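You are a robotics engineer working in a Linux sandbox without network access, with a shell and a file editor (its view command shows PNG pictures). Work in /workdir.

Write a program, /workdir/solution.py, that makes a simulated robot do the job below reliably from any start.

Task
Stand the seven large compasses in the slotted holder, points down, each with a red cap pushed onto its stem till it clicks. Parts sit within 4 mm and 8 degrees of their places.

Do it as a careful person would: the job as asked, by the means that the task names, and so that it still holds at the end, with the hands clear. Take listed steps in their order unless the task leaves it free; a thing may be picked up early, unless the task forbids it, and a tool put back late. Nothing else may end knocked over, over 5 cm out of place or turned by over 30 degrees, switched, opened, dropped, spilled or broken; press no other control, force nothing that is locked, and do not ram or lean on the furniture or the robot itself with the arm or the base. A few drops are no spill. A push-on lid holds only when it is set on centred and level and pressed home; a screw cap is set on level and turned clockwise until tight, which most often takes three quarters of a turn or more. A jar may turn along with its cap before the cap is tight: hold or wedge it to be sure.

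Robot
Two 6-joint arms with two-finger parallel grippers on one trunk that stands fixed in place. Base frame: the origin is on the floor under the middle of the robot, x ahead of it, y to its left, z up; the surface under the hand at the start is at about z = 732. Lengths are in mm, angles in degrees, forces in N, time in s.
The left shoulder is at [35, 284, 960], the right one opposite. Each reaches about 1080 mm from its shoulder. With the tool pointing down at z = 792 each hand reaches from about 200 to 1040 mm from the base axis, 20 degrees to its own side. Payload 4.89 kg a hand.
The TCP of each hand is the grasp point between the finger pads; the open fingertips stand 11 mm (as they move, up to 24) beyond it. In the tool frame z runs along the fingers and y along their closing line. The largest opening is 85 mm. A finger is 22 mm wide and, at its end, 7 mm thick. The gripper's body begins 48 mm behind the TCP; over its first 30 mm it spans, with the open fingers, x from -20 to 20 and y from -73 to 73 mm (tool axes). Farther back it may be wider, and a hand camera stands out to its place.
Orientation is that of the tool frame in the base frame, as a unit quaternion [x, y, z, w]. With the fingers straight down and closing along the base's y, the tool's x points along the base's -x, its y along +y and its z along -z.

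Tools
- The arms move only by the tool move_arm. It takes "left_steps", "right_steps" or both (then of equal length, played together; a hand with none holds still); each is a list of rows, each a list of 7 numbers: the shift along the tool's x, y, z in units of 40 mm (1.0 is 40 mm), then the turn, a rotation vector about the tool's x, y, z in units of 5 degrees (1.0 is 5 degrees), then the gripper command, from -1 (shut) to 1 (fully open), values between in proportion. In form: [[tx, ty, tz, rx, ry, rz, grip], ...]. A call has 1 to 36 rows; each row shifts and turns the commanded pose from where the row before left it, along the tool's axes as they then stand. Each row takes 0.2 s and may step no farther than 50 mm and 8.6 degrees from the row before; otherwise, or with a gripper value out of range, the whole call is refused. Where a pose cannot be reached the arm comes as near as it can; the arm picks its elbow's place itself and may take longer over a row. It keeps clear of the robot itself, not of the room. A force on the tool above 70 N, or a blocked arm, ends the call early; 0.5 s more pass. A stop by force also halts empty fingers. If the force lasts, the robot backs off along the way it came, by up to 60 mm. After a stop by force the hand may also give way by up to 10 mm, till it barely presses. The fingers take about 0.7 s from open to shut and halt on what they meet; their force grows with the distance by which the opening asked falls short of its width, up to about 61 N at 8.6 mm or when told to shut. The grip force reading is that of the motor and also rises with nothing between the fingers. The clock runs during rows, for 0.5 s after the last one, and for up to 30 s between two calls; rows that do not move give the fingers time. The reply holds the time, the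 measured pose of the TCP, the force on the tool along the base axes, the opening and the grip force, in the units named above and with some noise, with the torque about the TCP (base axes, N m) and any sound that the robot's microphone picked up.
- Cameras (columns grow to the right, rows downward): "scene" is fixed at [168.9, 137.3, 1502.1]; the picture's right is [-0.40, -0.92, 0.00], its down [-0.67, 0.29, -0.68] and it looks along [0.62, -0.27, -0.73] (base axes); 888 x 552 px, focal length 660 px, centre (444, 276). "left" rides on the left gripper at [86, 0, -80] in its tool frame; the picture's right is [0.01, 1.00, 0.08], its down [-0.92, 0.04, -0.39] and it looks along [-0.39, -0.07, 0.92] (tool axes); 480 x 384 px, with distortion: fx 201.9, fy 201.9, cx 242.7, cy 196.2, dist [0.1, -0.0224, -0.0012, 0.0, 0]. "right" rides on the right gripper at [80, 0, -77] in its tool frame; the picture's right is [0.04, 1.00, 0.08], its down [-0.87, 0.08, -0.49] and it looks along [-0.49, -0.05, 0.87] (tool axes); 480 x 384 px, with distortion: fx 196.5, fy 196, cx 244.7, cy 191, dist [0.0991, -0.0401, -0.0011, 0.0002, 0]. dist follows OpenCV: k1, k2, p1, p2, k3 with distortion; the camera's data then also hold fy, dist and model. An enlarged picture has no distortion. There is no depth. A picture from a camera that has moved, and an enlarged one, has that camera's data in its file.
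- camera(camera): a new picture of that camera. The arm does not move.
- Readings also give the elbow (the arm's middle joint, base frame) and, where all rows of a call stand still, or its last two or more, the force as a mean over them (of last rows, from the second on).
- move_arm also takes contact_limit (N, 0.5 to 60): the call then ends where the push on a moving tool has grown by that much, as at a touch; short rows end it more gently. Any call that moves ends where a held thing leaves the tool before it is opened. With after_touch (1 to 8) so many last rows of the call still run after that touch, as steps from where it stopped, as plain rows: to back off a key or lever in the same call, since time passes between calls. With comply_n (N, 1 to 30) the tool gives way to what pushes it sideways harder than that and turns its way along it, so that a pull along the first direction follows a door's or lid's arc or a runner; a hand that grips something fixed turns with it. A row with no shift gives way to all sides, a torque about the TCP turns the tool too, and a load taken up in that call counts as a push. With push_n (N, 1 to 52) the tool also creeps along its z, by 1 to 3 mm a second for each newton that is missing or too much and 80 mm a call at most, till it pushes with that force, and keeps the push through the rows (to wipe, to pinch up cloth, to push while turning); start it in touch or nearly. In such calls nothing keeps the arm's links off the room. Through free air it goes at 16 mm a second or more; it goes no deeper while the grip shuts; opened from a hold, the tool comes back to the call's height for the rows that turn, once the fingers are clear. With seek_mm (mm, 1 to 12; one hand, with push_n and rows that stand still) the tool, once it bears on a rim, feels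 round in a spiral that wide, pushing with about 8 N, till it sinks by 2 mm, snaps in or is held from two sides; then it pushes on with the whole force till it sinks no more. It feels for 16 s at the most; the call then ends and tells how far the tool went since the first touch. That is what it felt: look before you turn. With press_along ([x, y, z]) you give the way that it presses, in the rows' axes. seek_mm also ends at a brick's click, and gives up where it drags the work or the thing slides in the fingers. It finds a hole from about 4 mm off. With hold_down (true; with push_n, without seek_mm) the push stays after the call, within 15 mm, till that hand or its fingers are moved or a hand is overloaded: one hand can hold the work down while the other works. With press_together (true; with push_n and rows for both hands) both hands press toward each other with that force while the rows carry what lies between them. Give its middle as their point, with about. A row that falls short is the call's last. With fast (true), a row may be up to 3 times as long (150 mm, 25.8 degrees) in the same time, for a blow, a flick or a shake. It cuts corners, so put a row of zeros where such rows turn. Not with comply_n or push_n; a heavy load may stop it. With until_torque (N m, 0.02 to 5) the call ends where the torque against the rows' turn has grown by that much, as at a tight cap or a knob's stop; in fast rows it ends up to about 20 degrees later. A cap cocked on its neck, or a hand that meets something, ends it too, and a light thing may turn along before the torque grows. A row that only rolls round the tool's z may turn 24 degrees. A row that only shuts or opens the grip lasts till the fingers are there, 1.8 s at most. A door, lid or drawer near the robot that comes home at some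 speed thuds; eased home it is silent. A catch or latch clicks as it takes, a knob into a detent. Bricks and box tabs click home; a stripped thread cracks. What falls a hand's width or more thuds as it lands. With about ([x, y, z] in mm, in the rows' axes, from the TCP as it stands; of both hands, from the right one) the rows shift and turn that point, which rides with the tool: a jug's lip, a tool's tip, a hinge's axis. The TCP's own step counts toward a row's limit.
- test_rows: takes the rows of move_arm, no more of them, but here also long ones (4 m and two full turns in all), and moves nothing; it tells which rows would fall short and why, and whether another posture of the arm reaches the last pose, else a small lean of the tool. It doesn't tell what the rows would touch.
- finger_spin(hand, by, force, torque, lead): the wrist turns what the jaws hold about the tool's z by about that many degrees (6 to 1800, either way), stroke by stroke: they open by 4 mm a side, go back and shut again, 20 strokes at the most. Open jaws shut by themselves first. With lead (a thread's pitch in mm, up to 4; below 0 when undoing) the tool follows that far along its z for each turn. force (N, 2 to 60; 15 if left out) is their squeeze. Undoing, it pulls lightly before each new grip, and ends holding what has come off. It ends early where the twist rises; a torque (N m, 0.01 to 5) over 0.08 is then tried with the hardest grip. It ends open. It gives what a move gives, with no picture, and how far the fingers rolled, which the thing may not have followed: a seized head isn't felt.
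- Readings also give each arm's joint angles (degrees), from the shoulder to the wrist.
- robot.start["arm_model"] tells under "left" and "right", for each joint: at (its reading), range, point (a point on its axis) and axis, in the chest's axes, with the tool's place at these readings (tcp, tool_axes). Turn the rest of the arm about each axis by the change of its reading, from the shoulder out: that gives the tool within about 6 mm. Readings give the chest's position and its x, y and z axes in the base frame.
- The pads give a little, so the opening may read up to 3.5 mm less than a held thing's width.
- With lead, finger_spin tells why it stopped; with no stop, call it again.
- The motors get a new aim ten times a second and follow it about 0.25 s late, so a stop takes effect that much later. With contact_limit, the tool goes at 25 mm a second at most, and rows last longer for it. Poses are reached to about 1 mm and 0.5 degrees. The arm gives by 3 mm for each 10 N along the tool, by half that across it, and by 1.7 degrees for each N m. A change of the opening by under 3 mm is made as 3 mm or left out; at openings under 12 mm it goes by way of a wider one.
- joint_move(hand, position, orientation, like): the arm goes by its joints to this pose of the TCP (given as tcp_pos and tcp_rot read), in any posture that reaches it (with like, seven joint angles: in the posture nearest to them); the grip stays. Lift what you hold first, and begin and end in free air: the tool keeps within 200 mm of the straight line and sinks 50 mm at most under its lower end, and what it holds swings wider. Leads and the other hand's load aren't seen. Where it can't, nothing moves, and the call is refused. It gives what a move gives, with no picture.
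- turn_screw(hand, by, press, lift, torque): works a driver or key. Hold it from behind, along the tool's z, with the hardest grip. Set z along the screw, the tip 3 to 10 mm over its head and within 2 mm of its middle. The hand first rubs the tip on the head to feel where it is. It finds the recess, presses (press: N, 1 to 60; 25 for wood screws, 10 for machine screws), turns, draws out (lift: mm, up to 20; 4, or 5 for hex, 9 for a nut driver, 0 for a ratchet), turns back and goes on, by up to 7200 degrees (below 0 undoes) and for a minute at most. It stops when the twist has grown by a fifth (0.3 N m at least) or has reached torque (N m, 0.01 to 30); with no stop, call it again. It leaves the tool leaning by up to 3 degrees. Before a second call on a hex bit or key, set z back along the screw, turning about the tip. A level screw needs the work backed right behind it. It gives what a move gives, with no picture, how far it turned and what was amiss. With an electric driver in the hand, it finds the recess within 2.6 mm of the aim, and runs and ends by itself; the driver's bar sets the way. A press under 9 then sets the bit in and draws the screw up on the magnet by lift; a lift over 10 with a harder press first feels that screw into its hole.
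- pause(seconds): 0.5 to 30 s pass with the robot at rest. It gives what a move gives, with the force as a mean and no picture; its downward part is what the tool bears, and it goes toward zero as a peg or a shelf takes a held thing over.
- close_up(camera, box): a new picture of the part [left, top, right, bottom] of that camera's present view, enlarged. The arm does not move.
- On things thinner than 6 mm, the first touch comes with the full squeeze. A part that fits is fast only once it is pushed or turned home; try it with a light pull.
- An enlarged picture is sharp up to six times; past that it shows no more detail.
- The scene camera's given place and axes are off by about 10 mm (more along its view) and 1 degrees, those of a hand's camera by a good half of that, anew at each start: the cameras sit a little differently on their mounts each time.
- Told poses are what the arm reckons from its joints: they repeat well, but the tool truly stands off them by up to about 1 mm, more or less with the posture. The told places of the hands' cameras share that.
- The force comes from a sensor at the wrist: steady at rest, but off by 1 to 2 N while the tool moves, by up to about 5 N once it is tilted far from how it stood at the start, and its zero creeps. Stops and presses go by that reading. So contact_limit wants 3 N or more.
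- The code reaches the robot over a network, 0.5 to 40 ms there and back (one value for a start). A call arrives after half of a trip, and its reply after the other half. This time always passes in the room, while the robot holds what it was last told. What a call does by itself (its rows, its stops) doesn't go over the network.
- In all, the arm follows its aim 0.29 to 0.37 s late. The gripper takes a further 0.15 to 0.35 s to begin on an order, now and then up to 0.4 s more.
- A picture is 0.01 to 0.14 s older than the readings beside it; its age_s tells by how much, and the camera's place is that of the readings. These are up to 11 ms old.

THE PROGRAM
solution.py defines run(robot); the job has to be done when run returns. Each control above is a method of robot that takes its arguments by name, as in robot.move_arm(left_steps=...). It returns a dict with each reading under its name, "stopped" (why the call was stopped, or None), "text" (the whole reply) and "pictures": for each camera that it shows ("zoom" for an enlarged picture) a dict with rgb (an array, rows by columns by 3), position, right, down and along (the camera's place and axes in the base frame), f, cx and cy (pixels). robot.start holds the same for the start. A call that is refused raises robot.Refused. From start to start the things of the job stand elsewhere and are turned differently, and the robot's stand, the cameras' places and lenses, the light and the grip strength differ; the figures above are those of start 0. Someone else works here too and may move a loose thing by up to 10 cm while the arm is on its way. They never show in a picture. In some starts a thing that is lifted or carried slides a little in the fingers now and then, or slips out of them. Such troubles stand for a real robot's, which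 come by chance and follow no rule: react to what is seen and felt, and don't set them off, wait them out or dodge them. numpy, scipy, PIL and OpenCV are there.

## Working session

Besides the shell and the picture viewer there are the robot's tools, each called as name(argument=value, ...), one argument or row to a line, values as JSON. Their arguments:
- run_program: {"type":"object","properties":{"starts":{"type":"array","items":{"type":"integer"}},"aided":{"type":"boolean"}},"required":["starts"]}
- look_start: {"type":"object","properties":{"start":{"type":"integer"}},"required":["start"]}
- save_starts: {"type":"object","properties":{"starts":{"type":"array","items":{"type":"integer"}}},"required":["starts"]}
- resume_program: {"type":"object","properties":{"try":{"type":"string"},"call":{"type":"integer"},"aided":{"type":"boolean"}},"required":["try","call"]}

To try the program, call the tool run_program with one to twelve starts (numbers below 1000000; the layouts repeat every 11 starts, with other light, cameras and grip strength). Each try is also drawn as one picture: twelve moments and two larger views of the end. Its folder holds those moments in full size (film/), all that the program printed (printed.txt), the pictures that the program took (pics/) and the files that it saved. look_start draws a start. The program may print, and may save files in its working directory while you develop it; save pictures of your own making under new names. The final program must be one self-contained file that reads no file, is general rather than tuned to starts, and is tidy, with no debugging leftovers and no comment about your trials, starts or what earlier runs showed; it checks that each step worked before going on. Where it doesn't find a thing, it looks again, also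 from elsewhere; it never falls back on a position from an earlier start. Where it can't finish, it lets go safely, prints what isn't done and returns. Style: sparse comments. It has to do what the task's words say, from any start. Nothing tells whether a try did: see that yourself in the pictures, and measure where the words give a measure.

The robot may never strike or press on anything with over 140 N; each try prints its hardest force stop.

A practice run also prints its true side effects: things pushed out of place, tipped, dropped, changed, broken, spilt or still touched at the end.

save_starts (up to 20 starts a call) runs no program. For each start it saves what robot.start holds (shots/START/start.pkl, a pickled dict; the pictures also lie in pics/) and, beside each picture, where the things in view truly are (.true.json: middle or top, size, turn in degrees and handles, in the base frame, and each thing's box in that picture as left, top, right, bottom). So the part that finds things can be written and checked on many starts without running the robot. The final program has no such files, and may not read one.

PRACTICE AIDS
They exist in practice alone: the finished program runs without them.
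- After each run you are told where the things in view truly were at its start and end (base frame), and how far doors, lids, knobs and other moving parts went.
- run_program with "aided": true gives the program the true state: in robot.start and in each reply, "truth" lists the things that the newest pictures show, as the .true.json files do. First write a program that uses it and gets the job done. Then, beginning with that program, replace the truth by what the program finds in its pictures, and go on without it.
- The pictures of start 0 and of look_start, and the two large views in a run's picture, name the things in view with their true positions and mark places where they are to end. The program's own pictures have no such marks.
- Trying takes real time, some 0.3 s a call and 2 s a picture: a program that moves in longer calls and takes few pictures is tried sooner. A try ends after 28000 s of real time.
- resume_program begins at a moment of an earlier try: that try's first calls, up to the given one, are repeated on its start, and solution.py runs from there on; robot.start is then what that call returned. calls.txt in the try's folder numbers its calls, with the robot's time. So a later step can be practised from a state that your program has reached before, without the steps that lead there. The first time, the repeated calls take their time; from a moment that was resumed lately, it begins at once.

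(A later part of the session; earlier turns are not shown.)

```bash
cd /workdir && cat src/c2_room.py
```

```text
# ---------------------------------------------------------------- clearance and paths

def fingertip(opening):
    """How far the fingertips stand beyond the TCP; the fingers swing on parallel links."""
    return np.sqrt(57.0 ** 2 - (opening / 2 - 6.3) ** 2) - 33.0


def row_of_balls(a, b, radius, count):
    return np.c_[np.linspace(a, b, count), np.full(count, radius)]


def place_balls(T, balls):
    return np.c_[apply(T, balls[:, :3]), balls[:, 3]]


@functools.lru_cache(None)
def hand_balls(opening):
    """Spheres that cover the fingers, and the rest of the gripper with its camera, in the tool frame."""
    tip, y = fingertip(opening), opening / 2
    fingers = [row_of_balls((x, s * (y + out), tip - back), (x, s * (y + out), tip - 36), radius, 6)
               for s in (-1, 1) for x, out, back, radius in ((-6.5, 4, 4, 5), (6.5, 4, 4, 5), (0, 8, 9, 7))]
    body = [row_of_balls((0, 0, -110), (0, 0, -140), 40, 2), row_of_balls((45, 0, -122), (65, 0, -112), 11, 2),
            row_of_balls((85, 0, -96), (85, 0, -96), 28, 1)]
    for s in (-1, 1):
        body += [row_of_balls((0, s * (y + 16), tip - 50), (0, s * 56, -82), 16, 5),
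                 row_of_balls((0, s * 15, -78), (0, s * 25, -90), 29, 2),
                 row_of_balls((-41, s * 10, -90), (-41, s * 10, -120), 18, 3)]
        body += [row_of_balls((x, s * (y + 9), tip - 48), (x, s * 13, -70), 10, 5) for x in (-11, 11)]
    return np.vstack(fingers), np.vstack(body)


def finger_boxes(T, opening):
    tip, y = fingertip(opening), opening / 2
    return [(T, (-x, s * (y - 1.2), tip - 45), (x, s * (y + out), tip - back))
            for s in (-1, 1) for x, out, back in ((12, 8.5, 2), (9, 8.5, -1), (8.5, 15, 4))]


def pads_middle(view, opening):
    """Where along the tool's y a hand's own view shows the middle between its pads, by their mirror symmetry."""
    step, y = 0.05, np.arange(-400, 401) * 0.05
    grid = np.stack(np.broadcast_arrays(11.0, y, fingertip(opening) - np.arange(5, 13, 0.2)[:, None]), -1)
    light = np.log(sample(view.colour[..., 1], view.project(apply(view.tool, grid), view.told @ view.camera.mount)).mean(0) + 8)
    slope = np.tanh(30 * ndimage.gaussian_filter1d(light, 4, order=1))
    out, middles = np.arange(int((opening / 2 - 0.2) / step), int((opening / 2 + 7) / step)), np.arange(330, 471)
    return y[middles[np.argmin((slope[middles[:, None] + out] * slope[middles[:, None] - out]).sum(1))]]


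def ball_gap(a, b):
    return (cdist(a[:, :3], b[:, :3]) - a[:, 3:] - b[:, 3]).min()


def balls_hide(balls, eye, points):
    rays, lengths = unit(points - eye), norm(points - eye)
    to, hidden = balls[:, :3] - eye, []
    for part in np.array_split(np.arange(len(points)), len(points) // 2000 + 1):
        along = rays[part] @ to.T
        nearest = np.clip(along, 0, lengths[part, None])
        hidden.append(np.any(nearest * (2 * along - nearest) > norm(to) ** 2 - balls[:, 3] ** 2, 1))
    return np.concatenate(hidden)


class Room:
    """What the arms have to keep clear of. The holder's frame lies on its top, with y toward the front."""

    def __init__(self):
        self.table, self.holder, self.litter = TABLE_GUESS, None, UNSEEN_HEIGHT
        self.solid = self.scenery = self.pegs = Boxes([])
        self.filled = np.zeros(COUNT, bool)

    def furnish(self, holder, leaflet):
        self.holder, self.table, self.litter = holder, holder[2, 3] - HOLDER_HEIGHT, LITTER_HEIGHT
        wood = [(holder, (-170, -16, -26), (170, 16, -0.5))]
        wood += [(holder, (s * 152, -16, -HOLDER_HEIGHT), (s * 170, 16, -20)) for s in (-1, 1)]
        wall = (holder, (-500, -900, -200), (500, -280, 900))
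        self.scenery = Boxes(wood + [leaflet])
        self.solid = Boxes(wood + [leaflet, wall])
        self.pegs = Boxes([(holder, (x - 11, -6, 0), (x + 11, 6, HEAD_LENGTH + 5)) for x in SLOT_X])

    def seat(self, slot):
        """The pose of a compass that stands in this slot."""
        return self.holder @ pose(p=[SLOT_X[slot], 0, HEAD_LENGTH])

    def standing(self, target):
        """The compasses that stand in the holder, but for one at the target."""
        seats = [self.seat(slot) for slot in np.flatnonzero(self.filled)]
        return Boxes([(seat, *box) for seat in seats if norm((seat[:3, 3] - target) * [1, 1, 0.2]) > 20
                      for box in (((-11, -6, -HEAD_LENGTH), (11, 6, -22)), ((-6, -6, -22), (6, 6, 8)),
                                  ((-6, -3, -145), (6, 3, -85)))])

    def screens(self, target):
        return [self.scenery.hide, self.standing(target).hide]

    def gaps(self, arm, q, opening, load=None, low=False):
        """The gap between the arm and the room, and those to the places of the standing compasses.

        With low, the fingers and their knuckles may go down among the things on the table.
        """
        T = arm.chain.forward(q)
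        links = arm.chain.balls(q)
        fingers, body = (place_balls(T, balls) for balls in hand_balls(opening))
        if load is not None:
            fingers = np.vstack([fingers, place_balls(T, load)])
        whole = np.vstack([links + [0, 0, 0, 8], body, fingers])
        high = whole[:-len(fingers)] if low else whole
        high = high + np.outer(low * (norm(high[:, :3] - T[:3, 3]) < 55), [0, 0, 12, 0])
        gap = min((high[:, 2] - high[:, 3])[12:].min() - self.table - self.litter, (body[:, 0] - body[:, 3]).min() - 170,
                  ball_gap(whole[len(links):], links[:22]) - 8, *self.solid.distance(whole[3:]))
        return gap, self.pegs.distance(whole)

    def gap(self, arm, q, opening, load=None, low=False):
        gap, pegs = self.gaps(arm, q, opening, load, low)
        return min([gap, *pegs[self.filled[:len(pegs)]]])

    def route(self, arm, goal, other):
        """Joint waypoints to the pose goal, clear of the room and of the spheres other; None if there are none."""
        start, end = arm.joints, arm.chain.solve(goal)
        if end is None:
            return None

        def gap(q):
            return min(self.gap(arm, q, arm.span, arm.load), ball_gap(arm.balls(q), other) - 25)

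        spare = gap(start), gap(end)
        if spare[1] < -1:
            return None

        def clear(a, b):
            line = np.linspace(a, b, int(np.abs((b - a) * JOINT_REACH).sum() / 12) + 2)[1:]
            for q in (*line[::-5], *line):
                near = [g - 1.5 + np.abs((q - e) * JOINT_REACH).max() / 8 for g, e in zip(spare, (start, end))]
                if gap(q) < min(TRAVEL_GAP, *near):
                    return False
            return True

        def raised(T, shift):
            return arm.chain.solve(moved(T, shift))

        here = arm.pose
        ways = [[]]
        for height in (40, 90, 160, 250):
            for back in (0, 0.4):
                a, b = (raised(T, height * (UP - back * unit(flat(T[:3, 3] - arm.chain.base)))) for T in (here, goal))
                ways += [[a], [b], [a, b], [a, arm.home_joints, b]]
        random = np.random.default_rng(0)
        ways += [[(start + end) / 2 + random.normal(0, [12, 15, 20, 30, 25, 30]) - [0, 12, 0, 0, 0, 0]] for _ in range(60)]
        ways = [[start, *way, end] for way in ways if all(q is not None and arm.chain.slack(q) >= 0 for q in way)]
        for way in sorted(ways, key=lambda way: norm(np.diff(way, axis=0) * JOINT_REACH).sum()):
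            if all(clear(a, b) for a, b in zip(way, way[1:])):
                return way
        return None
```

```bash
cd /workdir && cat src/d_arm.py src/e_plan.py
```

```text
# ---------------------------------------------------------------- the robot

class Eye(Camera):
    """A camera that takes pictures; arm is the arm it rides on, if any."""

    def __init__(self, robot, name, arm=None):
        super().__init__(name)
        self.robot, self.arm = robot, arm
        self.first = View(self, robot.start["pictures"][name])
        self.bracket = inv(arm.pose) @ self.first.told if arm else None

    def preview(self, tool=None):
        """The view's geometry, now or with the tool at that pose."""
        view = copy.copy(self.first)
        if self.arm:
            view.told = (self.arm.pose if tool is None else tool) @ self.bracket
        return view

    def _view(self, picture):
        view = View(self, picture)
        view.tool = view.told @ inv(self.bracket) if self.arm else None
        return view

    def wide(self):
        return self._view(self.robot.camera(camera=self.name)["pictures"][self.name])

    def zoom(self, points, margin=4.0):
        """An enlarged picture that holds these points and that many millimetres around them."""
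        view = self.preview()
        points = np.reshape(points, (-1, 3))
        uv = view.project(points)
        extent = np.ptp(uv, axis=0) + 2 * margin * view.scale(points).max()
        half = view.size * np.clip((extent / view.size).max(), 1 / 6, 1) / 2
        middle = np.clip((uv.min(0) + uv.max(0)) / 2, half, view.size - half)
        box = [int(round(v)) for v in (*(middle - half), *(middle + half))]
        return self._view(self.robot.close_up(camera=self.name, box=box)["pictures"]["zoom"])


class Arm:
    def __init__(self, robot, name, readings):
        self.robot, self.name, self.readings = robot, name, readings
        self.chain = Chain(robot.start["arm_model"][name], robot.start["chest position"])
        self.eye = Eye(robot, name, self)
        self.opening, self.held, self.exit = OPEN, None, []
        self.parks = [frame([x, out * self.chain.base[1], TABLE_GUESS + z], -UP, -EX)
                      for x, out, z in ((430, 0.72, 390), (380, 1.6, 420), (600, 0.9, 520), (330, 1.1, 600))]
        self.home = self.parks[0]
        self.home_joints = self.chain.solve(self.home)

    def _read(self, key):
        return np.array(self.readings[f"{self.name}_{key}"], float)

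    @property
    def pose(self):
        return pose(Rotation.from_quat(self._read("tcp_rot")).as_matrix(), self._read("tcp_pos"))

    @property
    def joints(self):
        return np.delete(self._read("joint angles"), 2)

    @property
    def width(self):
        return float(self._read("grip_width"))

    @property
    def force(self):
        return self._read("wrist_force")

    @property
    def span(self):
        return round(max(self.width, 0))

    @property
    def load(self):
        return self.held and place_balls(self.held.pose, self.held.kind.balls)

    def balls(self, q=None):
        q = self.joints if q is None else q
        hand = [*hand_balls(self.span)] + ([] if self.load is None else [self.load])
        return np.vstack([self.chain.balls(q), place_balls(self.chain.forward(q), np.vstack(hand))])

    def screens(self, eye, tool=None, opening=None):
        """Tests for what the arm hides from that eye, now or with its tool at that pose."""
        q, tool = (self.joints, self.pose) if tool is None else (self.chain.solve(tool), tool)
        opening = self.span if opening is None else opening
        balls = np.vstack([self.chain.balls(q), place_balls(tool, hand_balls(opening)[1])]) * [1, 1, 1, 0.92]
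        balls = balls[norm(balls[:, :3] - eye) > balls[:, 3] + 12]
        return [functools.partial(balls_hide, balls), Boxes(finger_boxes(tool, opening)).hide]

    def aims(self, place, target):
        """Tool poses, with their joint angles, that put the camera at place with target in its picture; handiest first."""
        z = unit(target - place)
        level, back = frame(place, z, np.cross(UP + 0.01 * EX, z)), inv(self.eye.bracket @ self.eye.mount)
        found, now = [], self.joints
        for roll, (tip, pan) in itertools.product(range(0, 360, 30), ((-14, 0), (-30, 0), (-16, 28), (-16, -28))):
            T = level @ turn(UP, roll) @ turn(EX, tip) @ turn(EY, pan) @ back
            q = self.chain.solve(T)
            if q is not None and T[2, 2] < 0.1:
                found.append((norm(q - now) + abs(pan) + abs(tip) - 3 * min(self.chain.slack(q), 20), T, q))
        return [(T, q) for _, T, q in sorted(found, key=lambda f: f[0])]

    def _play(self, steps, **options):
        grip = 2 * self.opening / OPEN - 1
        rows = [[float(x) for x in (*(v[:3] / 40), *(v[3:] / 5), grip)] for v in steps]
        reply = self.robot.move_arm(**{f"{self.name}_steps": rows}, **options)
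        self.readings.update(reply)
        return reply

    def follow(self, poses, **options):
        for i in range(0, len(poses), 36):
            part = [self.pose] + poses[i:i + 36]
            reply = self._play([untwist(inv(a) @ b) for a, b in zip(part, part[1:])], **options)
            if reply["stopped"]:
                break
        return reply

    def line(self, goal, mm=20.0, degrees=5.0, **options):
        return self.follow(straight(self.pose, goal, mm, degrees) + [goal], **options)

    def sweep(self, way, goal):
        """Follow joint waypoints to the pose goal."""
        poses = [self.pose]
        for a, b in zip(way, way[1:]):
            for q in np.linspace(a, b, int(np.abs((b - a) * JOINT_REACH).sum() / 4) + 2)[1:]:
                T = self.chain.forward(q)
                step = untwist(inv(poses[-1]) @ T)
                if norm(step[:3]) > 28 or norm(step[3:]) > 6.3:
                    poses.append(T)
        return self.follow(poses[1:] + [goal, goal])

    def shift(self, by, mm=20.0, **options):
        return self.line(moved(self.pose, by), mm, **options)

    def steer(self, poses, mm=1.0, degrees=1.5):
        """Take the commanded pose, which under load lies beyond the measured one, from the first pose through the others."""
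        poses = poses[:1] + through(poses, mm, degrees) + poses[-1:]
        return self._play([untwist(inv(a) @ b) for a, b in zip(poses, poses[1:])])

    def nudge(self, by):
        return self.steer([self.pose, moved(self.pose, by)], 20)

    def jaws(self, opening):
        self.opening = opening
        return self._play(np.zeros((2, 6)))


# ---------------------------------------------------------------- things and grasps

@dataclasses.dataclass(frozen=True, eq=False)
class Kind:
    name: str
    tone: str
    shape: list  # what shows by its tone
    solid: list
    balls: np.ndarray
    top: float  # z of the upper end in its own frame
    width: float  # between the fingers
    hover: float  # height of its origin over the seat before it goes in
    rest: float  # the same once it is home
    sag: float  # degrees by which it droops in the fingers
    fitting: list  # grasp styles for fitting it
    moving: list  # and for only moving it


COMPASSES = Kind("compass", "blue", HEAD, HEAD + LEGS,
                 np.vstack([row_of_balls((0, 0, -30), (0, 0, -54), 11, 3), row_of_balls((0, 0, -70), (0, 0, -149), 6, 9)]),
                 top=0.0, width=2 * STEM_RADIUS, hover=COMPASS_LENGTH - HEAD_LENGTH + 12, rest=0.0, sag=4.0,
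                 fitting=list(itertools.product((12, 20, 28, 38, 48), range(-36, 37, 9), [None])),
                 moving=list(itertools.product((-36, -24, -12, -6, 0, 12, 30), range(-35, 36, 5), (0, 180))))
CAPS = Kind("cap", "red", CAP, CAP, row_of_balls((0, 0, -6), (0, 0, 6), CAP_RADIUS, 3),
            top=CAP_LENGTH / 2, width=2 * CAP_RADIUS, hover=CAP_LENGTH / 2 + 10, rest=-7.0, sag=0.0,
            fitting=list(itertools.product((0, 12, 25, 38, 48), range(-36, 37, 12), [None])),
            moving=list(itertools.product((-40, -20, 0, 20, 40), (-25, 0, 25), (0, 90, 180, 270))))


@dataclasses.dataclass(eq=False)
class Thing:
    kind: Kind
    pose: np.ndarray
    views: list = dataclasses.field(default_factory=list)
    mouth: float = 0.0  # how sure it is that a cap's mouth is toward -z

    @property
    def middle(self):
        return apply(self.pose, self.kind.shape[-1][1].mean(0))

    @property
    def ends(self):
        return apply(self.pose, [(0, 0, self.kind.top), (0, 0, self.kind.solid[-1][1][:, 2].min())])


@dataclasses.dataclass(eq=False)
class Held:
    kind: Kind
    pose: np.ndarray  # in the tool frame
    source: np.ndarray  # the tool's pose when it was taken


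@dataclasses.dataclass(eq=False)
class Grasp:
    arm: Arm
    tool: np.ndarray
    inward: np.ndarray  # the way along which the fingers come down round the thing
    depth: float  # how far they then reach past its axis
    opening: int
    style: tuple  # lean, roll and swivel
    cost: float
    crowded: np.ndarray  # slots whose compasses would be in the way

    @property
    def ready(self):
        return moved(self.tool, -14 * self.inward - 30 * self.tool[:3, 2])


@dataclasses.dataclass(eq=False)
class Step:
    thing: Thing
    grasp: Grasp
    slot: int
    cost: float
    crowded: frozenset  # slots that have to be empty still
    direct: bool  # else the thing is first laid on the table and taken anew


def indices(mask):
    return frozenset(np.flatnonzero(mask))


def lying(kind, middle, yaw, pitch=0.0, roll=0.0):
    """A pose with the kind's middle at that point and its axis along yaw and pitch."""
    return frame(middle, heading(yaw, pitch), heading(yaw + 90)) @ turn(UP, roll) @ pose(p=-kind.shape[-1][1].mean(0))


def upright(T):
    """The nearest pose to T whose z axis points up."""
    axis = np.cross(T[:3, 2], UP)
    return pose(turn(unit(axis), angle(T[:3, 2], UP))[:3, :3] @ T[:3, :3], T[:3, 3])


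def mouth(cap):
    return apply(cap, -CAP_LENGTH / 2 * UP)


def gripped(hold):
    """A cap's pose in the tool, squared up with the pads: its x axis along their closing line."""
    return frame(hold[:3, 3], hold[:3, 2] * [1, 0, 1], EY)


def under_fingers(lean):
    """The pose in the tool of a cap on whose top the shut fingers bear, pointing down by that angle."""
    up = -heading(0, lean)
    return frame([7 * (lean < 90), 0, fingertip(0) - 4] - (4 + CAP_LENGTH / 2) * up, up, EY)


class Relief:
    """A height map, a cell to the millimetre, of what lies round the upper end of a thing."""

    REACH = 60

    def __init__(self, thing, others, table):
        n = 2 * self.REACH + 1
        self.corner = thing.ends[0, :2] - self.REACH
        self.height = np.zeros((n, n), np.float32)
        x, y = np.meshgrid(*(self.corner[:, None] + np.arange(n)))
        wood, bare, pegs = np.zeros((3, n, n), bool)
        for view in thing.views:
            grid = np.stack([x, y, np.full(x.shape, table + BOARD_HEIGHT)], -1)
            uv = view.project(grid)
            shown = view.sees(grid) & ~view.hidden(grid.reshape(-1, 3)).reshape(n, n)
            shown &= ~ndimage.binary_dilation((sample(view.tones["red"], uv) > 0.09) | (sample(view.tones["blue"], uv) > 0.07))
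            timber = shown & (sample(view.tones["wood"], uv) > 0.075)
            wood, bare = wood | timber, bare | (shown & ~timber)
            if thing.kind is CAPS:
                grey = shown & ~timber
                specks = ndimage.binary_opening(grey, np.ones((2, 2)))
                specks &= ~ndimage.binary_propagation(ndimage.binary_opening(grey, np.ones((7, 7))), mask=grey)
                pegs |= specks & (ndimage.uniform_filter(timber * 1.0, 11) > 0.3)
        board = ndimage.binary_closing(ndimage.binary_opening(wood & ~bare, np.ones((3, 3))), np.ones((7, 7)))
        self.height[board] = BOARD_HEIGHT
        self.height[pegs] = PEG_HEIGHT
        if thing.kind is CAPS:
            across, _, along = apply(inv(thing.pose), np.dstack([x, y, np.full(x.shape, thing.middle[2])])).transpose(2, 0, 1)
            sides = [(abs(along) < 7) & (abs(across - out) < 4) for out in (-8, 8)]
            floor = thing.ends[:, 2].min() - CAP_RADIUS * norm(thing.pose[:2, 2])
            raised = floor > table + BOARD_HEIGHT / 2 or all(board[side].sum() > 2 * bare[side].sum() for side in sides)
            table = floor - BOARD_HEIGHT * raised
        for other in others:
            for _, corners in other.kind.solid:
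                points = apply(other.pose, corners)
                mask = np.zeros((n, n), np.uint8)
                cv2.fillConvexPoly(mask, np.int32(np.round(points[hull(points[:, :2]), :2] - self.corner)), 1)
                self.height = np.maximum(self.height, mask * np.float32(points[:, 2].max() - table))
        self.height = cv2.dilate(self.height, np.ones((3, 3))) + table

    def clearance(self, points):
        i, j = np.int32(np.clip(np.round(points[..., :2] - self.corner), 0, 2 * self.REACH)).T
        return (points[..., 2] - self.height[j, i].T).min(-1)


@functools.lru_cache(None)
def finger_skin(opening, width):
    """Points on the ends of the fingers all along their way from that opening to that width."""
    tip = fingertip(opening)
    rim = [(s * (7 + 4 * np.sin(a)), tip - 4 + 4 * np.cos(a)) for s in (-1, 1) for a in np.radians([0, 30, 60, 90])]
    rim += [(x, tip) for x in (-3.5, 0, 3.5)] + [(s * 11, tip - back) for s in (-1, 1) for back in (8, 12, 17, 24, 32)]
    points = [(x, s * y, z) for x, z in rim for s in (-1, 1) for y in np.arange(opening / 2 + 7.5, width / 2, -2.3)]
    points += [(x, s * (opening / 2 + out), tip - back) for x in (-7, 0, 7) for s in (-1, 1)
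               for out, back in ((10.5, 5), (14, 9), (14, 16), (14, 25))]
    return np.array(points)


def grasp_pose(thing, style, opening):
    """The tool's pose with the fingers just level with the thing's axis, and the way in.

    The hand leans toward the upper end, rolls about the thing's axis and swivels about the way in.
    A swivel of None is the grasp for fitting the thing, which keeps to its upper end.
    """
    lean, roll, swivel = style
    axis = thing.pose[:3, 2]
    down = -UP if abs(axis[2]) < 0.95 else EX
    if thing.kind is COMPASSES and swivel:
        tool, inward = grasp_pose(thing, (lean, roll, 0), opening)
        return tool @ turn(UP, swivel), inward
    if thing.kind is CAPS and swivel is not None:
        at, corner = 0, -7 * np.sign(lean)
    elif lean < 0:
        at, corner = thing.kind.top - 10, 7
    else:
        at, corner = thing.kind.top - np.clip(0.3 * (lean - 20), -6, 6 if thing.kind is COMPASSES else lean / 12), -7
    if swivel is None:
        base = frame(apply(thing.pose, at * UP), down - axis * (axis @ down), -axis) @ turn(EX, roll)
    else:
        base = frame(apply(thing.pose, at * UP), -UP, -axis + 0.01 * EX) @ turn(UP, swivel) @ turn(EX, roll)
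    return base @ pose(p=-4 * UP) @ turn(EY, lean) @ pose(p=[-corner, 0, 4 - fingertip(opening)]), base[:3, 2]


class Planner:
    """Finds grasps and ways of fitting that keep so many millimetres and degrees to spare."""

    def __init__(self, room, arms, margin):
        self.room, self.arms, self.margin = room, arms, margin

    def rate(self, arm, poses, opening, load=None, low=False):
        """The cost of working at these poses and the slots that have to be empty for it; None if it can't be done."""
        cost, crowded = 0.0, np.zeros(COUNT, bool)
        joints = [arm.chain.solve(T) for T in poses]
        if any(q is None for q in joints) or np.ptp(joints, axis=0).max() > 60:
            return None
        for q in joints:
            gap, pegs = self.room.gaps(arm, q, opening, load, low)
            if min(gap, arm.chain.slack(q)) < self.margin:
                return None
            crowded |= pegs < 1 + self.margin
            cost = max(cost, max(0, 1 - gap / 25) * 3 + max(0, 1 - arm.chain.slack(q) / 18) * 5)
        return cost, crowded

    def grasps(self, thing, relief, styles, arms=None):
        kind, found = thing.kind, []
        depths = np.arange(8.0, -2.1, -0.5)
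        for style in styles:
            lean, roll, swivel = style
            across = np.radians(swivel or 0) * (abs(thing.pose[2, 2]) < 0.8)
            if roll and abs(np.sin(across)) > 0.5:
                continue
            width = round(kind.width * abs(np.cos(across)) + CAP_LENGTH * abs(np.sin(across)))
            spare, least = (0.4, 2.0 if swivel is None else 0.5 - 2.5 * abs(np.sin(across))) if kind is CAPS else (1.2, 2.5)
            choices = []
            for opening in (width + 11, max(width + 6, 13)):
                level, inward = grasp_pose(thing, style, opening)
                skin = apply(level, finger_skin(opening, width))
                free = depths[relief.clearance(skin + depths[:, None, None] * inward) >= spare]
                if len(free) and free[0] >= least + self.margin / 6:
                    choices.append((max(0, 6 - free[0]) + (opening < width + 11) * 0.8, free[0], opening, level))
            if not choices:
                continue
            cost, depth, opening, level = min(choices, key=lambda c: c[0])
            cost += abs(lean - (38 if swivel is None else 0)) / 10 + abs(roll) / 12
            for arm in arms or self.arms:
                grasp = Grasp(arm, moved(level, depth * inward), inward, depth, opening, style, cost, None)
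                rating = self.rate(arm, [grasp.tool, grasp.ready], opening, low=True)
                if rating and not (rating[1] & self.room.filled).any():
                    grasp.cost, grasp.crowded = cost + rating[0], rating[1]
                    found.append(grasp)
        return sorted(found, key=lambda g: g.cost)

    def layings(self, arm, spots, slots):
        """Tool poses that lay the held thing level on the bare table, so that it can be taken to one of the slots."""
        kind, hold = arm.held.kind, arm.held.pose
        leans = [frame(np.zeros(3), -UP, -EX) @ turn(EY, a) for a in sorted(range(-50, 51, 2), key=abs)]
        level = min(leans, key=lambda T: max(0.02 + 0.3 * abs(hold[1, 2]), abs((T @ hold)[2, 2])))
        corners = np.vstack([finger_skin(arm.span + 12, arm.span), *(apply(hold, c) for _, c in kind.solid)])
        level = moved(level, -flat(apply(level @ hold, kind.top * UP)) - apply(level, corners)[:, 2].min() * UP)
        roomy = spots[::6, ::6].reshape(-1, 4)
        roomy = sorted(roomy[roomy[:, 3] > 24], key=lambda s: norm(s[:3] - arm.pose[:3, 3]) - 6 * min(s[3], 50))
        for spot, yaw in itertools.product(roomy[:300], sorted(range(-150, 181, 30), key=abs)):
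            T = moved(turn(UP, yaw) @ level, spot[:3])
            thing = Thing(kind, T @ hold)
            cells = (np.linspace(*thing.ends, 9)[:, :2] - spots[0, 0, :2]) / (spots[1, 1, :2] - spots[0, 0, :2])
            rating = ndimage.map_coordinates(spots[..., 3], cells.T, order=1).min() > 22 and self.rate(
                arm, [T, moved(T, 30 * UP)], arm.span + 12, arm.load, low=True)
            if rating and rating[0] < 2 and not (rating[1] & self.room.filled).any():
                thing.pose = lying(kind, flat(thing.middle) + (spot[2] + 5.5) * UP, np.degrees(np.arctan2(*thing.pose[1::-1, 2])))
                grasps = self.grasps(thing, Relief(thing, [], spot[2]), [style for style in kind.fitting if style[1] == 0])
                if any(self.fittings(thing, [g for g in grasps if g.cost < 5], [slot]) for slot in slots):
                    yield T

    def seatings(self, arm, kind, hold, slot, step=12):
        """Ways to fit a thing that sits in the tool as hold, the best first: cost, crowded slots, its pose when home."""
        found = []
        for yaw in (0, 180) if kind is COMPASSES else range(0, 360, step):
            home = self.room.seat(slot) @ turn(UP, yaw) @ pose(p=[0, 0, kind.rest])
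            tool = home @ inv(hold)
            toward = -unit(flat(tool[:3, 2])) @ self.room.holder[:3, 1]
            if toward < 0.2 and tool[2, 2] > -0.9:
                continue
            rating = self.rate(arm, [tool, moved(tool, (kind.hover - kind.rest + 6) * UP)], 20)
            if rating:
                rating[1][slot] = False
                if not (rating[1] & self.room.filled).any():
                    found.append((rating[0] + 1 - toward, rating[1], home))
        return sorted(found, key=lambda f: f[0])

    def fittings(self, thing, grasps, slots):
        """The steps that take the thing straight to one of the slots."""
        steps = []
        for slot in slots:
            found = []
            for grasp in grasps:
                if not any(s.cost <= grasp.cost + 1 and s.crowded <= indices(grasp.crowded) for s in found):
                    hold = turn(EY, -thing.kind.sag) @ inv(grasp.tool) @ thing.pose
                    found += [Step(thing, grasp, slot, grasp.cost + cost, indices(grasp.crowded | crowded), True)
                              for cost, crowded, _ in self.seatings(grasp.arm, thing.kind, hold, slot, 24)[:1]]
            steps += found
        return steps


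def first_step(steps):
    """The step that, with those that can still follow it, gets the most things to their slots at the least cost."""
    table = {}
    for step in sorted(steps, key=lambda s: s.cost):
        table.setdefault((step.thing, step.slot), []).append(step)

    @functools.lru_cache(None)
    def best(left, used):
        choices = [(1000 * len(left), None)]
        for (thing, slot), rows in table.items():
            step = thing in left and slot not in used and next((s for s in rows if not s.crowded & used), None)
            if step:
                choices.append((step.cost * (1 + len(left) / 100) + best(left - {thing}, used | {slot})[0], step))
        return min(choices, key=lambda c: c[0])

    return best(frozenset(step.thing for step in steps), frozenset())[1]
```

```bash
cd /workdir && sed -n 1,370p src/f_job.py
```

```text
# ---------------------------------------------------------------- the job

class Setback(Exception):
    """A step did not work out; the job looks again and goes on from what it finds."""


class Job:
    def __init__(self, robot):
        self.robot = robot
        readings = dict(robot.start)
        self.arms = [Arm(robot, name, readings) for name in ("right", "left")]
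        self.scene = Eye(robot, "scene")
        self.eyes = [self.scene] + [arm.eye for arm in self.arms]
        self.room = Room()
        self.planner, self.wary = (Planner(self.room, self.arms, margin) for margin in (0, 3))
        self.capped, self.clicked, self.askew, self.squared = np.zeros((4, COUNT), bool)
        self.things, self.overview, self.tried = [], [], []

    # ---- moving

    def other(self, arm):
        return self.arms[arm is self.arms[0]]

    def checked(self, arm, reply):
        if arm.held and arm.width < 2.5:
            raise Setback("the thing left the fingers")
        if reply["stopped"]:
            raise Setback(reply["stopped"])
        return reply

    def reach(self, arm, goal):
        """Go to the pose if there is a clear way; tells if the arm got there."""
        way = self.room.route(arm, goal, self.other(arm).balls())
        if way is None:
            return False
        self.checked(arm, arm.sweep(way, goal))
        off = untwist(inv(arm.pose) @ goal)
        return norm(off[:3]) < 6 and norm(off[3:]) < 3

    def travel(self, arm, goal):
        """Go to the pose; the arms make way for each other if they have to."""
        aside = [(self.other(arm), T) for T in self.other(arm).parks]
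        moves = [*aside, (arm, arm.parks[0]), *aside, (arm, arm.parks[1]), *aside]
        if not (self.reach(arm, goal) or any(self.reach(*move) and self.reach(arm, goal) for move in moves)):
            raise Setback("no clear way")

    def correct(self, arm, goal):
        """Go straight to a pose near by."""
        if not self.planner.rate(arm, [goal], arm.span):
            raise Setback("the place can't be reached with this hold")
        self.checked(arm, arm.line(goal, 5, 2.5))

    def vantage(self, arm, places, target, sights=None):
        """Take the camera to the first of the places that it can reach and that has a clear sight; tells if it did."""
        avoid = self.other(arm).balls()
        sights = np.reshape(target if sights is None else sights, (-1, 3))
        for place in places:
            if norm(place - arm.chain.base) > 1150 or any(s(place, sights).any() for s in self.room.screens(sights[0])):
                continue
            for T, q in arm.aims(place, target)[:5]:
                if self.room.gap(arm, q, arm.span) > TRAVEL_GAP and ball_gap(arm.balls(q), avoid) > 50:
                    if self.reach(arm, T):
                        return True
        return False

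    # ---- looking

    def screens(self, eye, target=np.zeros(3)):
        return [s for arm in self.arms for s in arm.screens(eye)] + self.room.screens(target)

    def wide(self, eye):
        view = eye.wide()
        view.screens = self.screens(view.eye)
        return view

    def close_ups(self, points, margin, eyes=None, sights=None):
        """Enlarged pictures of the points from those cameras that now have a good part of the sights in view."""
        views = []
        sights = np.reshape(points if sights is None else sights, (-1, 3))
        for eye in eyes or self.eyes:
            preview = eye.preview()
            preview.screens = self.screens(preview.eye, sights[0])
            if np.mean(preview.sees(sights, 6) & ~preview.hidden(sights)) > 0.4 and preview.scale(sights[0]) > 0.25:
                views.append(eye.zoom(points, margin))
                views[-1].screens = preview.screens
        return views

    def tour(self, arm, stops):
        views = []
        for place, target, yaw in stops:
            z = unit(target - place)
            T = frame(place, z, np.cross(heading(yaw), z)) @ turn(EX, -12) @ inv(arm.eye.bracket)
            if self.reach(arm, T):
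                views.append(self.wide(arm.eye))
        self.travel(arm, arm.home)
        return views + [self.wide(arm.eye)]

    def look_round(self, attempt=0):
        """Wide pictures from all cameras; each attempt takes them from other places."""
        random = np.random.default_rng(attempt)
        views = []
        for arm in self.arms:
            side = np.array([1, np.sign(arm.chain.base[1]), 1])
            ground = self.room.table * UP
            views += self.tour(arm, [(side * place + ground + min(attempt, 1) * random.uniform(-60, 60, 3) * [1, 1, 0.3],
                                      side * [*target, 0] + ground, side[1] * yaw) for place, target, yaw in TOUR])
        return views + [self.wide(self.scene)]

    def get_bearings(self):
        for arm in self.arms:
            self.checked(arm, arm.shift(max(0, arm.home[2, 3] - arm.pose[2, 3]) * UP))
        self.travel(self.arms[1], self.arms[1].home)
        views = []
        for attempt in range(3):
            views += self.look_round(attempt)
            for eye in self.eyes:
                balance(eye, [v for v in views if v.camera is eye], TABLE_GUESS)
            table, tracks = calibrate(views, TABLE_GUESS)
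            if table is None:
                continue
            score, holder = find_holder(views, table)
            log("cal", table, len(tracks), score, [untwist(e.mount) for e in self.eyes])
            if score < 0.02:
                continue
            front = np.mean([t[0][2] for _, t in tracks], 0) - holder[:3, 3]
            holder = holder @ turn(UP, 180 * (front @ holder[:3, 1] < 0))
            leaflet = find_leaflet(views, holder)
            self.room.furnish(holder, leaflet)
            holder = self.measure_holder()
            if holder is not None:
                self.room.furnish(holder, leaflet)
                for view in views:
                    view.screens.append(self.room.scenery.hide)
                self.overview = views
                log("holder", holder[:3, 3], holder[:3, 0], holder[2, 3] - table)
                return True
            self.room.__init__()
        return False

    def face(self, point, rise, distance):
        """Take the nearer hand's camera in front of that point of the holder; gives that camera."""
        arm = min(self.arms, key=lambda a: norm(point - a.chain.base))
        ways = [self.room.holder[:3, :3] @ heading(90 + a, rise) for a in (0, 30, -30, 60, -60)]
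        self.vantage(arm, [point + way * distance for way in ways], point)
        return arm.eye

    def measure_holder(self):
        holder = self.room.holder
        slots = apply(holder, np.outer(SLOT_X, EX) + UP)
        views = [v for half in (slots[:3], slots[-3:]) for v in self.close_ups(half, 16, [self.scene])]
        for half in (slots[:3], slots[-3:]):
            views += self.close_ups(half, 16, [self.face(half[1], 55, 230)])
        for view in views:
            view.screens.remove(self.room.scenery.hide)
        for reach in (5, 2):
            holder, shares = fit(SLOTS, holder, views, [5, 5, 5, 0.01, 0.01, 2], reach)
        log("holder fit", shares, [v.shift for v in views])
        return holder if np.sum(shares > 0.6) >= 2 else None

    def guesses(self, kind, middle, tilted=False):
        yaws = range(0, 360 if kind is COMPASSES or tilted else 180, 15 if tilted or kind is CAPS else 6)
        pitches = (-60, -30, -12, 12, 30, 60, 85) if kind is COMPASSES else (25, 55, 90)
        rolls = (0, 45, 90, 135) if kind is COMPASSES else (0,)
        return [lying(kind, middle, *angles) for angles in itertools.product(yaws, *((pitches, rolls) if tilted else ()))]

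    def settle(self, kind, T, views, tilt, rise=4.0):
        """Fit a loose thing; gives its pose, or None if the pictures don't bear it out."""
        for view in views:
            view.shift = np.zeros(3)
        if kind is COMPASSES:
            T, shares = fit_compass(T, views, [4, 4, 4, tilt, 5, 2 * tilt])
        else:
            T, shares = fit(CAP, T, views, [4, rise, 4, tilt, 15, 0.01])
        shares = shares[~np.isnan(shares)]
        log("  settle", kind.name, T[:3, 3], T[:3, 2], shares)
        return (T, shares.mean()) if len(shares) and shares.mean() > 0.55 else (None, 0)

    def loose(self, kind):
        return [t for t in self.things if t.kind is kind]

    def take_stock(self, kind, wanted):
        """Find that many loose things of that kind: patches on which the wide views agree, then close-ups of each."""
        self.things = [t for t in self.things if t.kind is not kind]
        for point in agreed_spots(self.overview, kind.tone, self.room) if wanted else ():
            known = self.loose(kind)
            if len(known) < wanted and all(norm(t.middle - point) > (20 if kind is COMPASSES else 8) for t in known):
                self.identify(kind, point)
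        log("stock", kind.name, [t.middle.round() for t in self.loose(kind)])

    def identify(self, kind, point):
        """Note the thing that lies at about that point, if close-ups show one."""
        thing = None
        margin, radius = (75, 14) if kind is COMPASSES else (25, 8)
        sights = point + 4 * UP
        views = self.close_ups(point, margin, sights=sights)
        for arm in sorted(self.arms, key=lambda a: norm(point - a.chain.base)) * 2:
            if len(views) >= 2 and max(angle(views[0].eye - point, v.eye - point) for v in views) > 20:
                break
            places = [point + heading(a, e) * 260 for e in (65, 45) for a in range(0, 360, 45)]
            places = [p for p in places if all(angle(p - point, v.eye - point) > 25 for v in views)]
            if self.vantage(arm, sorted(places, key=lambda p: norm(p - arm.pose[:3, 3])), point, sights):
                views += self.close_ups(point, margin, [arm.eye], sights)
        taken = [t.pose for t in self.loose(kind)]
        best = 0
        for tilted in (False, True) if views else ():
            T, scores = locate(kind.shape, self.guesses(kind, point, tilted), views, radius, [15, 15, 8], taken)
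            T, share = self.settle(kind, T, views, 12 if tilted else 0.5) if scores.max() > 0.55 else (None, 0)
            if share > best + 0.05:
                thing, best = Thing(kind, T, views), share
            if best > 0.75:
                break
        if thing and all(norm(t.middle - thing.middle) > 7 for t in self.loose(kind)):
            self.things.append(thing)

    def refresh(self, thing):
        """Look at the thing again with all cameras; a Setback if it is no longer about where it was."""
        kind = thing.kind
        sights = np.array([thing.ends[0], thing.middle]) + 5 * UP
        views = self.close_ups([thing.ends[0], 2 * thing.middle - thing.ends[0]], 18, sights=sights)
        taken = [t.pose for t in self.loose(kind) if t is not thing]
        T, scores = locate(kind.shape, [thing.pose], views, 5, [5, 5, 0.3], taken) if views else (None, np.zeros(1))
        T = self.settle(kind, T, views, 0.5, 0.4)[0] if scores.max() > 0.55 else None
        if T is None:
            raise Setback(f"the {kind.name} is no longer where it was")
        thing.pose, thing.views = T, views

    def inspect(self, slot):
        """Note whether a compass stands in the slot, whether it is square with it, and whether it wears a cap."""
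        seat = self.room.seat(slot)
        views = self.close_ups(apply(seat, np.outer([-55, -35, -10, 10], UP)), 12)
        if not views:
            return
        head, scores = locate(HEAD[2:], [seat], views, 6, [4, 4, 4])
        head, shares = fit(HEAD[2:], head, views, [3, 3, 3, 3, 3, 6])
        self.room.filled[slot] = np.any((scores > 0.55) & (shares > 0.45))
        self.askew[slot] = self.room.filled[slot] and abs(untwist(inv(seat) @ head)[5]) > (7 if self.squared[slot] else 4)
        log("  inspect", slot, [v.camera.name[0] for v in views], scores, shares, untwist(inv(seat) @ head), "true", true_yaw(self, slot))
        T, scores = locate(CAP, [head @ pose(p=[0, 0, CAPS.rest + z]) for z in range(0, 19, 3)], views, 2, [1, 1, 1])
        T, shares = fit(CAP, T, views, [1, 1, 3, 2, 2, 0.01])
        self.capped[slot] = self.room.filled[slot] and np.any((scores > 0.55) & (shares > 0.45))
        self.clicked[slot] &= self.capped[slot] and T[2, 3] - head[2, 3] < CAPS.rest + 2.5
        log("    cap", scores, shares, untwist(inv(head) @ T), self.room.filled[slot], self.capped[slot], self.clicked[slot])
        keep(views, [(HEAD[2:], head), (CAP, T)])

    def inspect_holder(self):
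        for slots in np.array_split(np.arange(COUNT), 2):
            self.face(self.room.seat(slots[1])[:3, 3], 25, 280)
            for slot in slots:
                self.inspect(slot)

    # ---- handling

    def relief(self, thing):
        return Relief(thing, [t for t in self.things if t is not thing], self.room.table)

    def grasps(self, thing, styles):
        """Grasps of those styles, the best first; those like one that was tried on it in vain cost more."""
        grasps = self.wary.grasps(thing, self.relief(thing), styles)
        for place, tool in self.tried:
            for grasp in grasps if norm(place - thing.middle) < 6 else ():
                grasp.cost += 3 + 8 * np.exp(-(norm(untwist(inv(tool) @ grasp.tool)[3:]) / 18) ** 2)
        return sorted(grasps, key=lambda g: g.cost)

    def take(self, thing, grasp):
        """Pick the thing up."""
        arm, kind = grasp.arm, thing.kind
        self.tried.append((thing.middle, grasp.tool))
        arm.jaws(grasp.opening)
        self.travel(arm, grasp.ready)
        self.refresh(thing)
        again = self.planner.grasps(thing, self.relief(thing), [grasp.style], [arm])
        if not again:
            raise Setback("no room for the fingers")
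        grasp = again[0]
        if grasp.opening != arm.opening:
            arm.jaws(grasp.opening)
        offset = -next((v.shift for v in thing.views if v.camera is arm.eye), np.zeros(3))
        sight = unit(thing.middle - arm.eye.preview().eye)
        offset -= sight * (sight @ offset)
        tool = moved(grasp.tool, offset)
        above = moved(tool, -(grasp.depth + 9) * grasp.inward)
        arm.exit = [grasp.ready]
        self.checked(arm, arm.line(above, 10))
        arm.exit = [above, grasp.ready]
        feel = 3.0 if kind is CAPS and grasp.depth < 6 else 0.0
        near, free = moved(tool, -4 * grasp.inward), arm.force
        reply = arm.follow(straight(above, near, 2, 2) + straight(near, moved(tool, feel * grasp.inward), 0.7, 2), contact_limit=3.5)
        depth = grasp.depth + (arm.pose[:3, 3] - tool[:3, 3]) @ grasp.inward
        log("take", kind.name, arm.name, grasp.style, grasp.opening, "depth", grasp.depth, depth, bool(reply["stopped"]), arm.force, offset)
        if depth < grasp.depth - 5:
            raise Setback("the fingers met something")
        if reply["stopped"] and (arm.force - free)[2] > 1.5:
            arm.nudge(UP)
        arm.jaws(0)
        hold = inv(moved(arm.pose, -offset)) @ thing.pose
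        hold[1, 3] = 0
        low, high = (6, 24) if kind is CAPS and grasp.style[2] is not None else (kind.width - 2.2, kind.width + 1.6)
        log("  width", arm.width, arm.force)
        if not low < arm.width < high:
            arm.jaws(grasp.opening)
            raise Setback(f"the fingers missed the {kind.name}")
        arm.held = Held(kind, hold, arm.pose)
        self.things.remove(thing)
        lifted = moved(arm.pose, 14 * UP)
        arm.exit = [lifted, moved(lifted, -30 * tool[:3, 2])]
        self.withdraw(arm)
        if kind is COMPASSES:
            self.glance(arm)

    def withdraw(self, arm):
        """Back out of a tight place by the way that was noted for it."""
        way, arm.exit = [arm.pose] + arm.exit, []
        if len(way) > 1:
            self.checked(arm, arm.follow(through(way, 6, 4)))

    def release(self, arm):
        arm.held = None
        arm.jaws(arm.span + 12)
        arm.exit = [moved(arm.pose, -22 * arm.pose[:3, 2] + 12 * UP)]
        self.withdraw(arm)

    def find_held(self, arm, views, refine):
        """The held thing's pose; if the views don't show it as it was held, it is sought as it may have slid."""
        kind, pivot = arm.held.kind, pose(p=[0, 0, fingertip(arm.span) - 4])
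        for swings, radius in (((0,), 6), (sorted(range(-70, 71, 5), key=abs), 12)) if views else ():
            guesses = [arm.pose @ pivot @ turn(EY, a) @ inv(pivot) @ arm.held.pose for a in swings]
            T, scores = locate(kind.shape, guesses, views, radius, [radius / 2] * 3, doubts=np.abs(swings) / 1000)
            T, shares = refine(T)
            log("  held", [v.camera.name[0] for v in views], scores, shares, untwist(inv(arm.pose @ arm.held.pose) @ T))
            if np.sum(shares > 0.6) >= min(2, len(views)) or kind is CAPS and np.any(shares > 0.6):
                return T
            keep(views, [(kind.solid, T)])
        raise Setback(f"the {kind.name} in the fingers does not show clearly")

    def glance(self, arm):
        """See whether a compass has swung in the fingers."""
        side = np.sign(arm.held.pose[0, 2])
        points = apply(arm.pose, [(0, 0, 20), (-60 * side, 0, 30), (0, 0, 85)])
        eyes = [eye for eye in self.eyes if (eye is arm.eye) == (side < 0)]
        views = self.close_ups(points, 16, eyes, apply(arm.pose @ arm.held.pose, -35 * UP))
        if views:
            hold = inv(arm.pose) @ self.find_held(arm, views, lambda T: fit(HEAD, T, views, [2, 2, 4, 6, 4, 8]))
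            if angle(hold[:3, 2], arm.held.pose[:3, 2]) > 5:
                arm.held.pose = hold

    def put_down(self, arm):
        """Lay what the hand holds on a bare part of the table, where it can be taken well; else where it came from."""
        held = arm.held
        spots = bare_spots(self.overview, self.room, self.things)
        tools = itertools.chain(itertools.islice(self.wary.layings(arm, spots, self.wanting(held.kind)), 12), [held.source])
        self.reach(self.other(arm), self.other(arm).home)
        tool = next((T for T in tools if self.reach(arm, moved(T, 30 * UP))), None)
        if tool is None:
            raise Setback(f"no place to lay the {held.kind.name}")
        arm.exit = [moved(tool, 30 * UP)]
        arm.follow(straight(arm.pose, moved(tool, 5 * UP), 3, 2) + straight(moved(tool, 5 * UP), moved(tool, -2 * UP), 0.7, 2),
                   contact_limit=3.5)
        point = Thing(held.kind, arm.pose @ held.pose).middle
        log("put down", point, arm.pose[2, 3] - tool[2, 3], tool is held.source)
        self.release(arm)
        self.identify(held.kind, point)

    def posts(self, arm, sights):
        """Tool poses, each with its camera's place and the arm's spheres, from which the sights can be watched."""
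        target = sights.mean(0)
        found = [(arm.pose, arm.eye.preview().eye, arm.balls())] if arm.eye.preview().sees(sights, 30).all() else []
        for a, e, distance in itertools.product((*range(0, 60, 8), *range(60, 121, 15), *range(124, 181, 8)), (0, 12, 28), (240, 330, 440)):
            place = target + self.room.holder[:3, :3] @ heading(a, e) * distance
```

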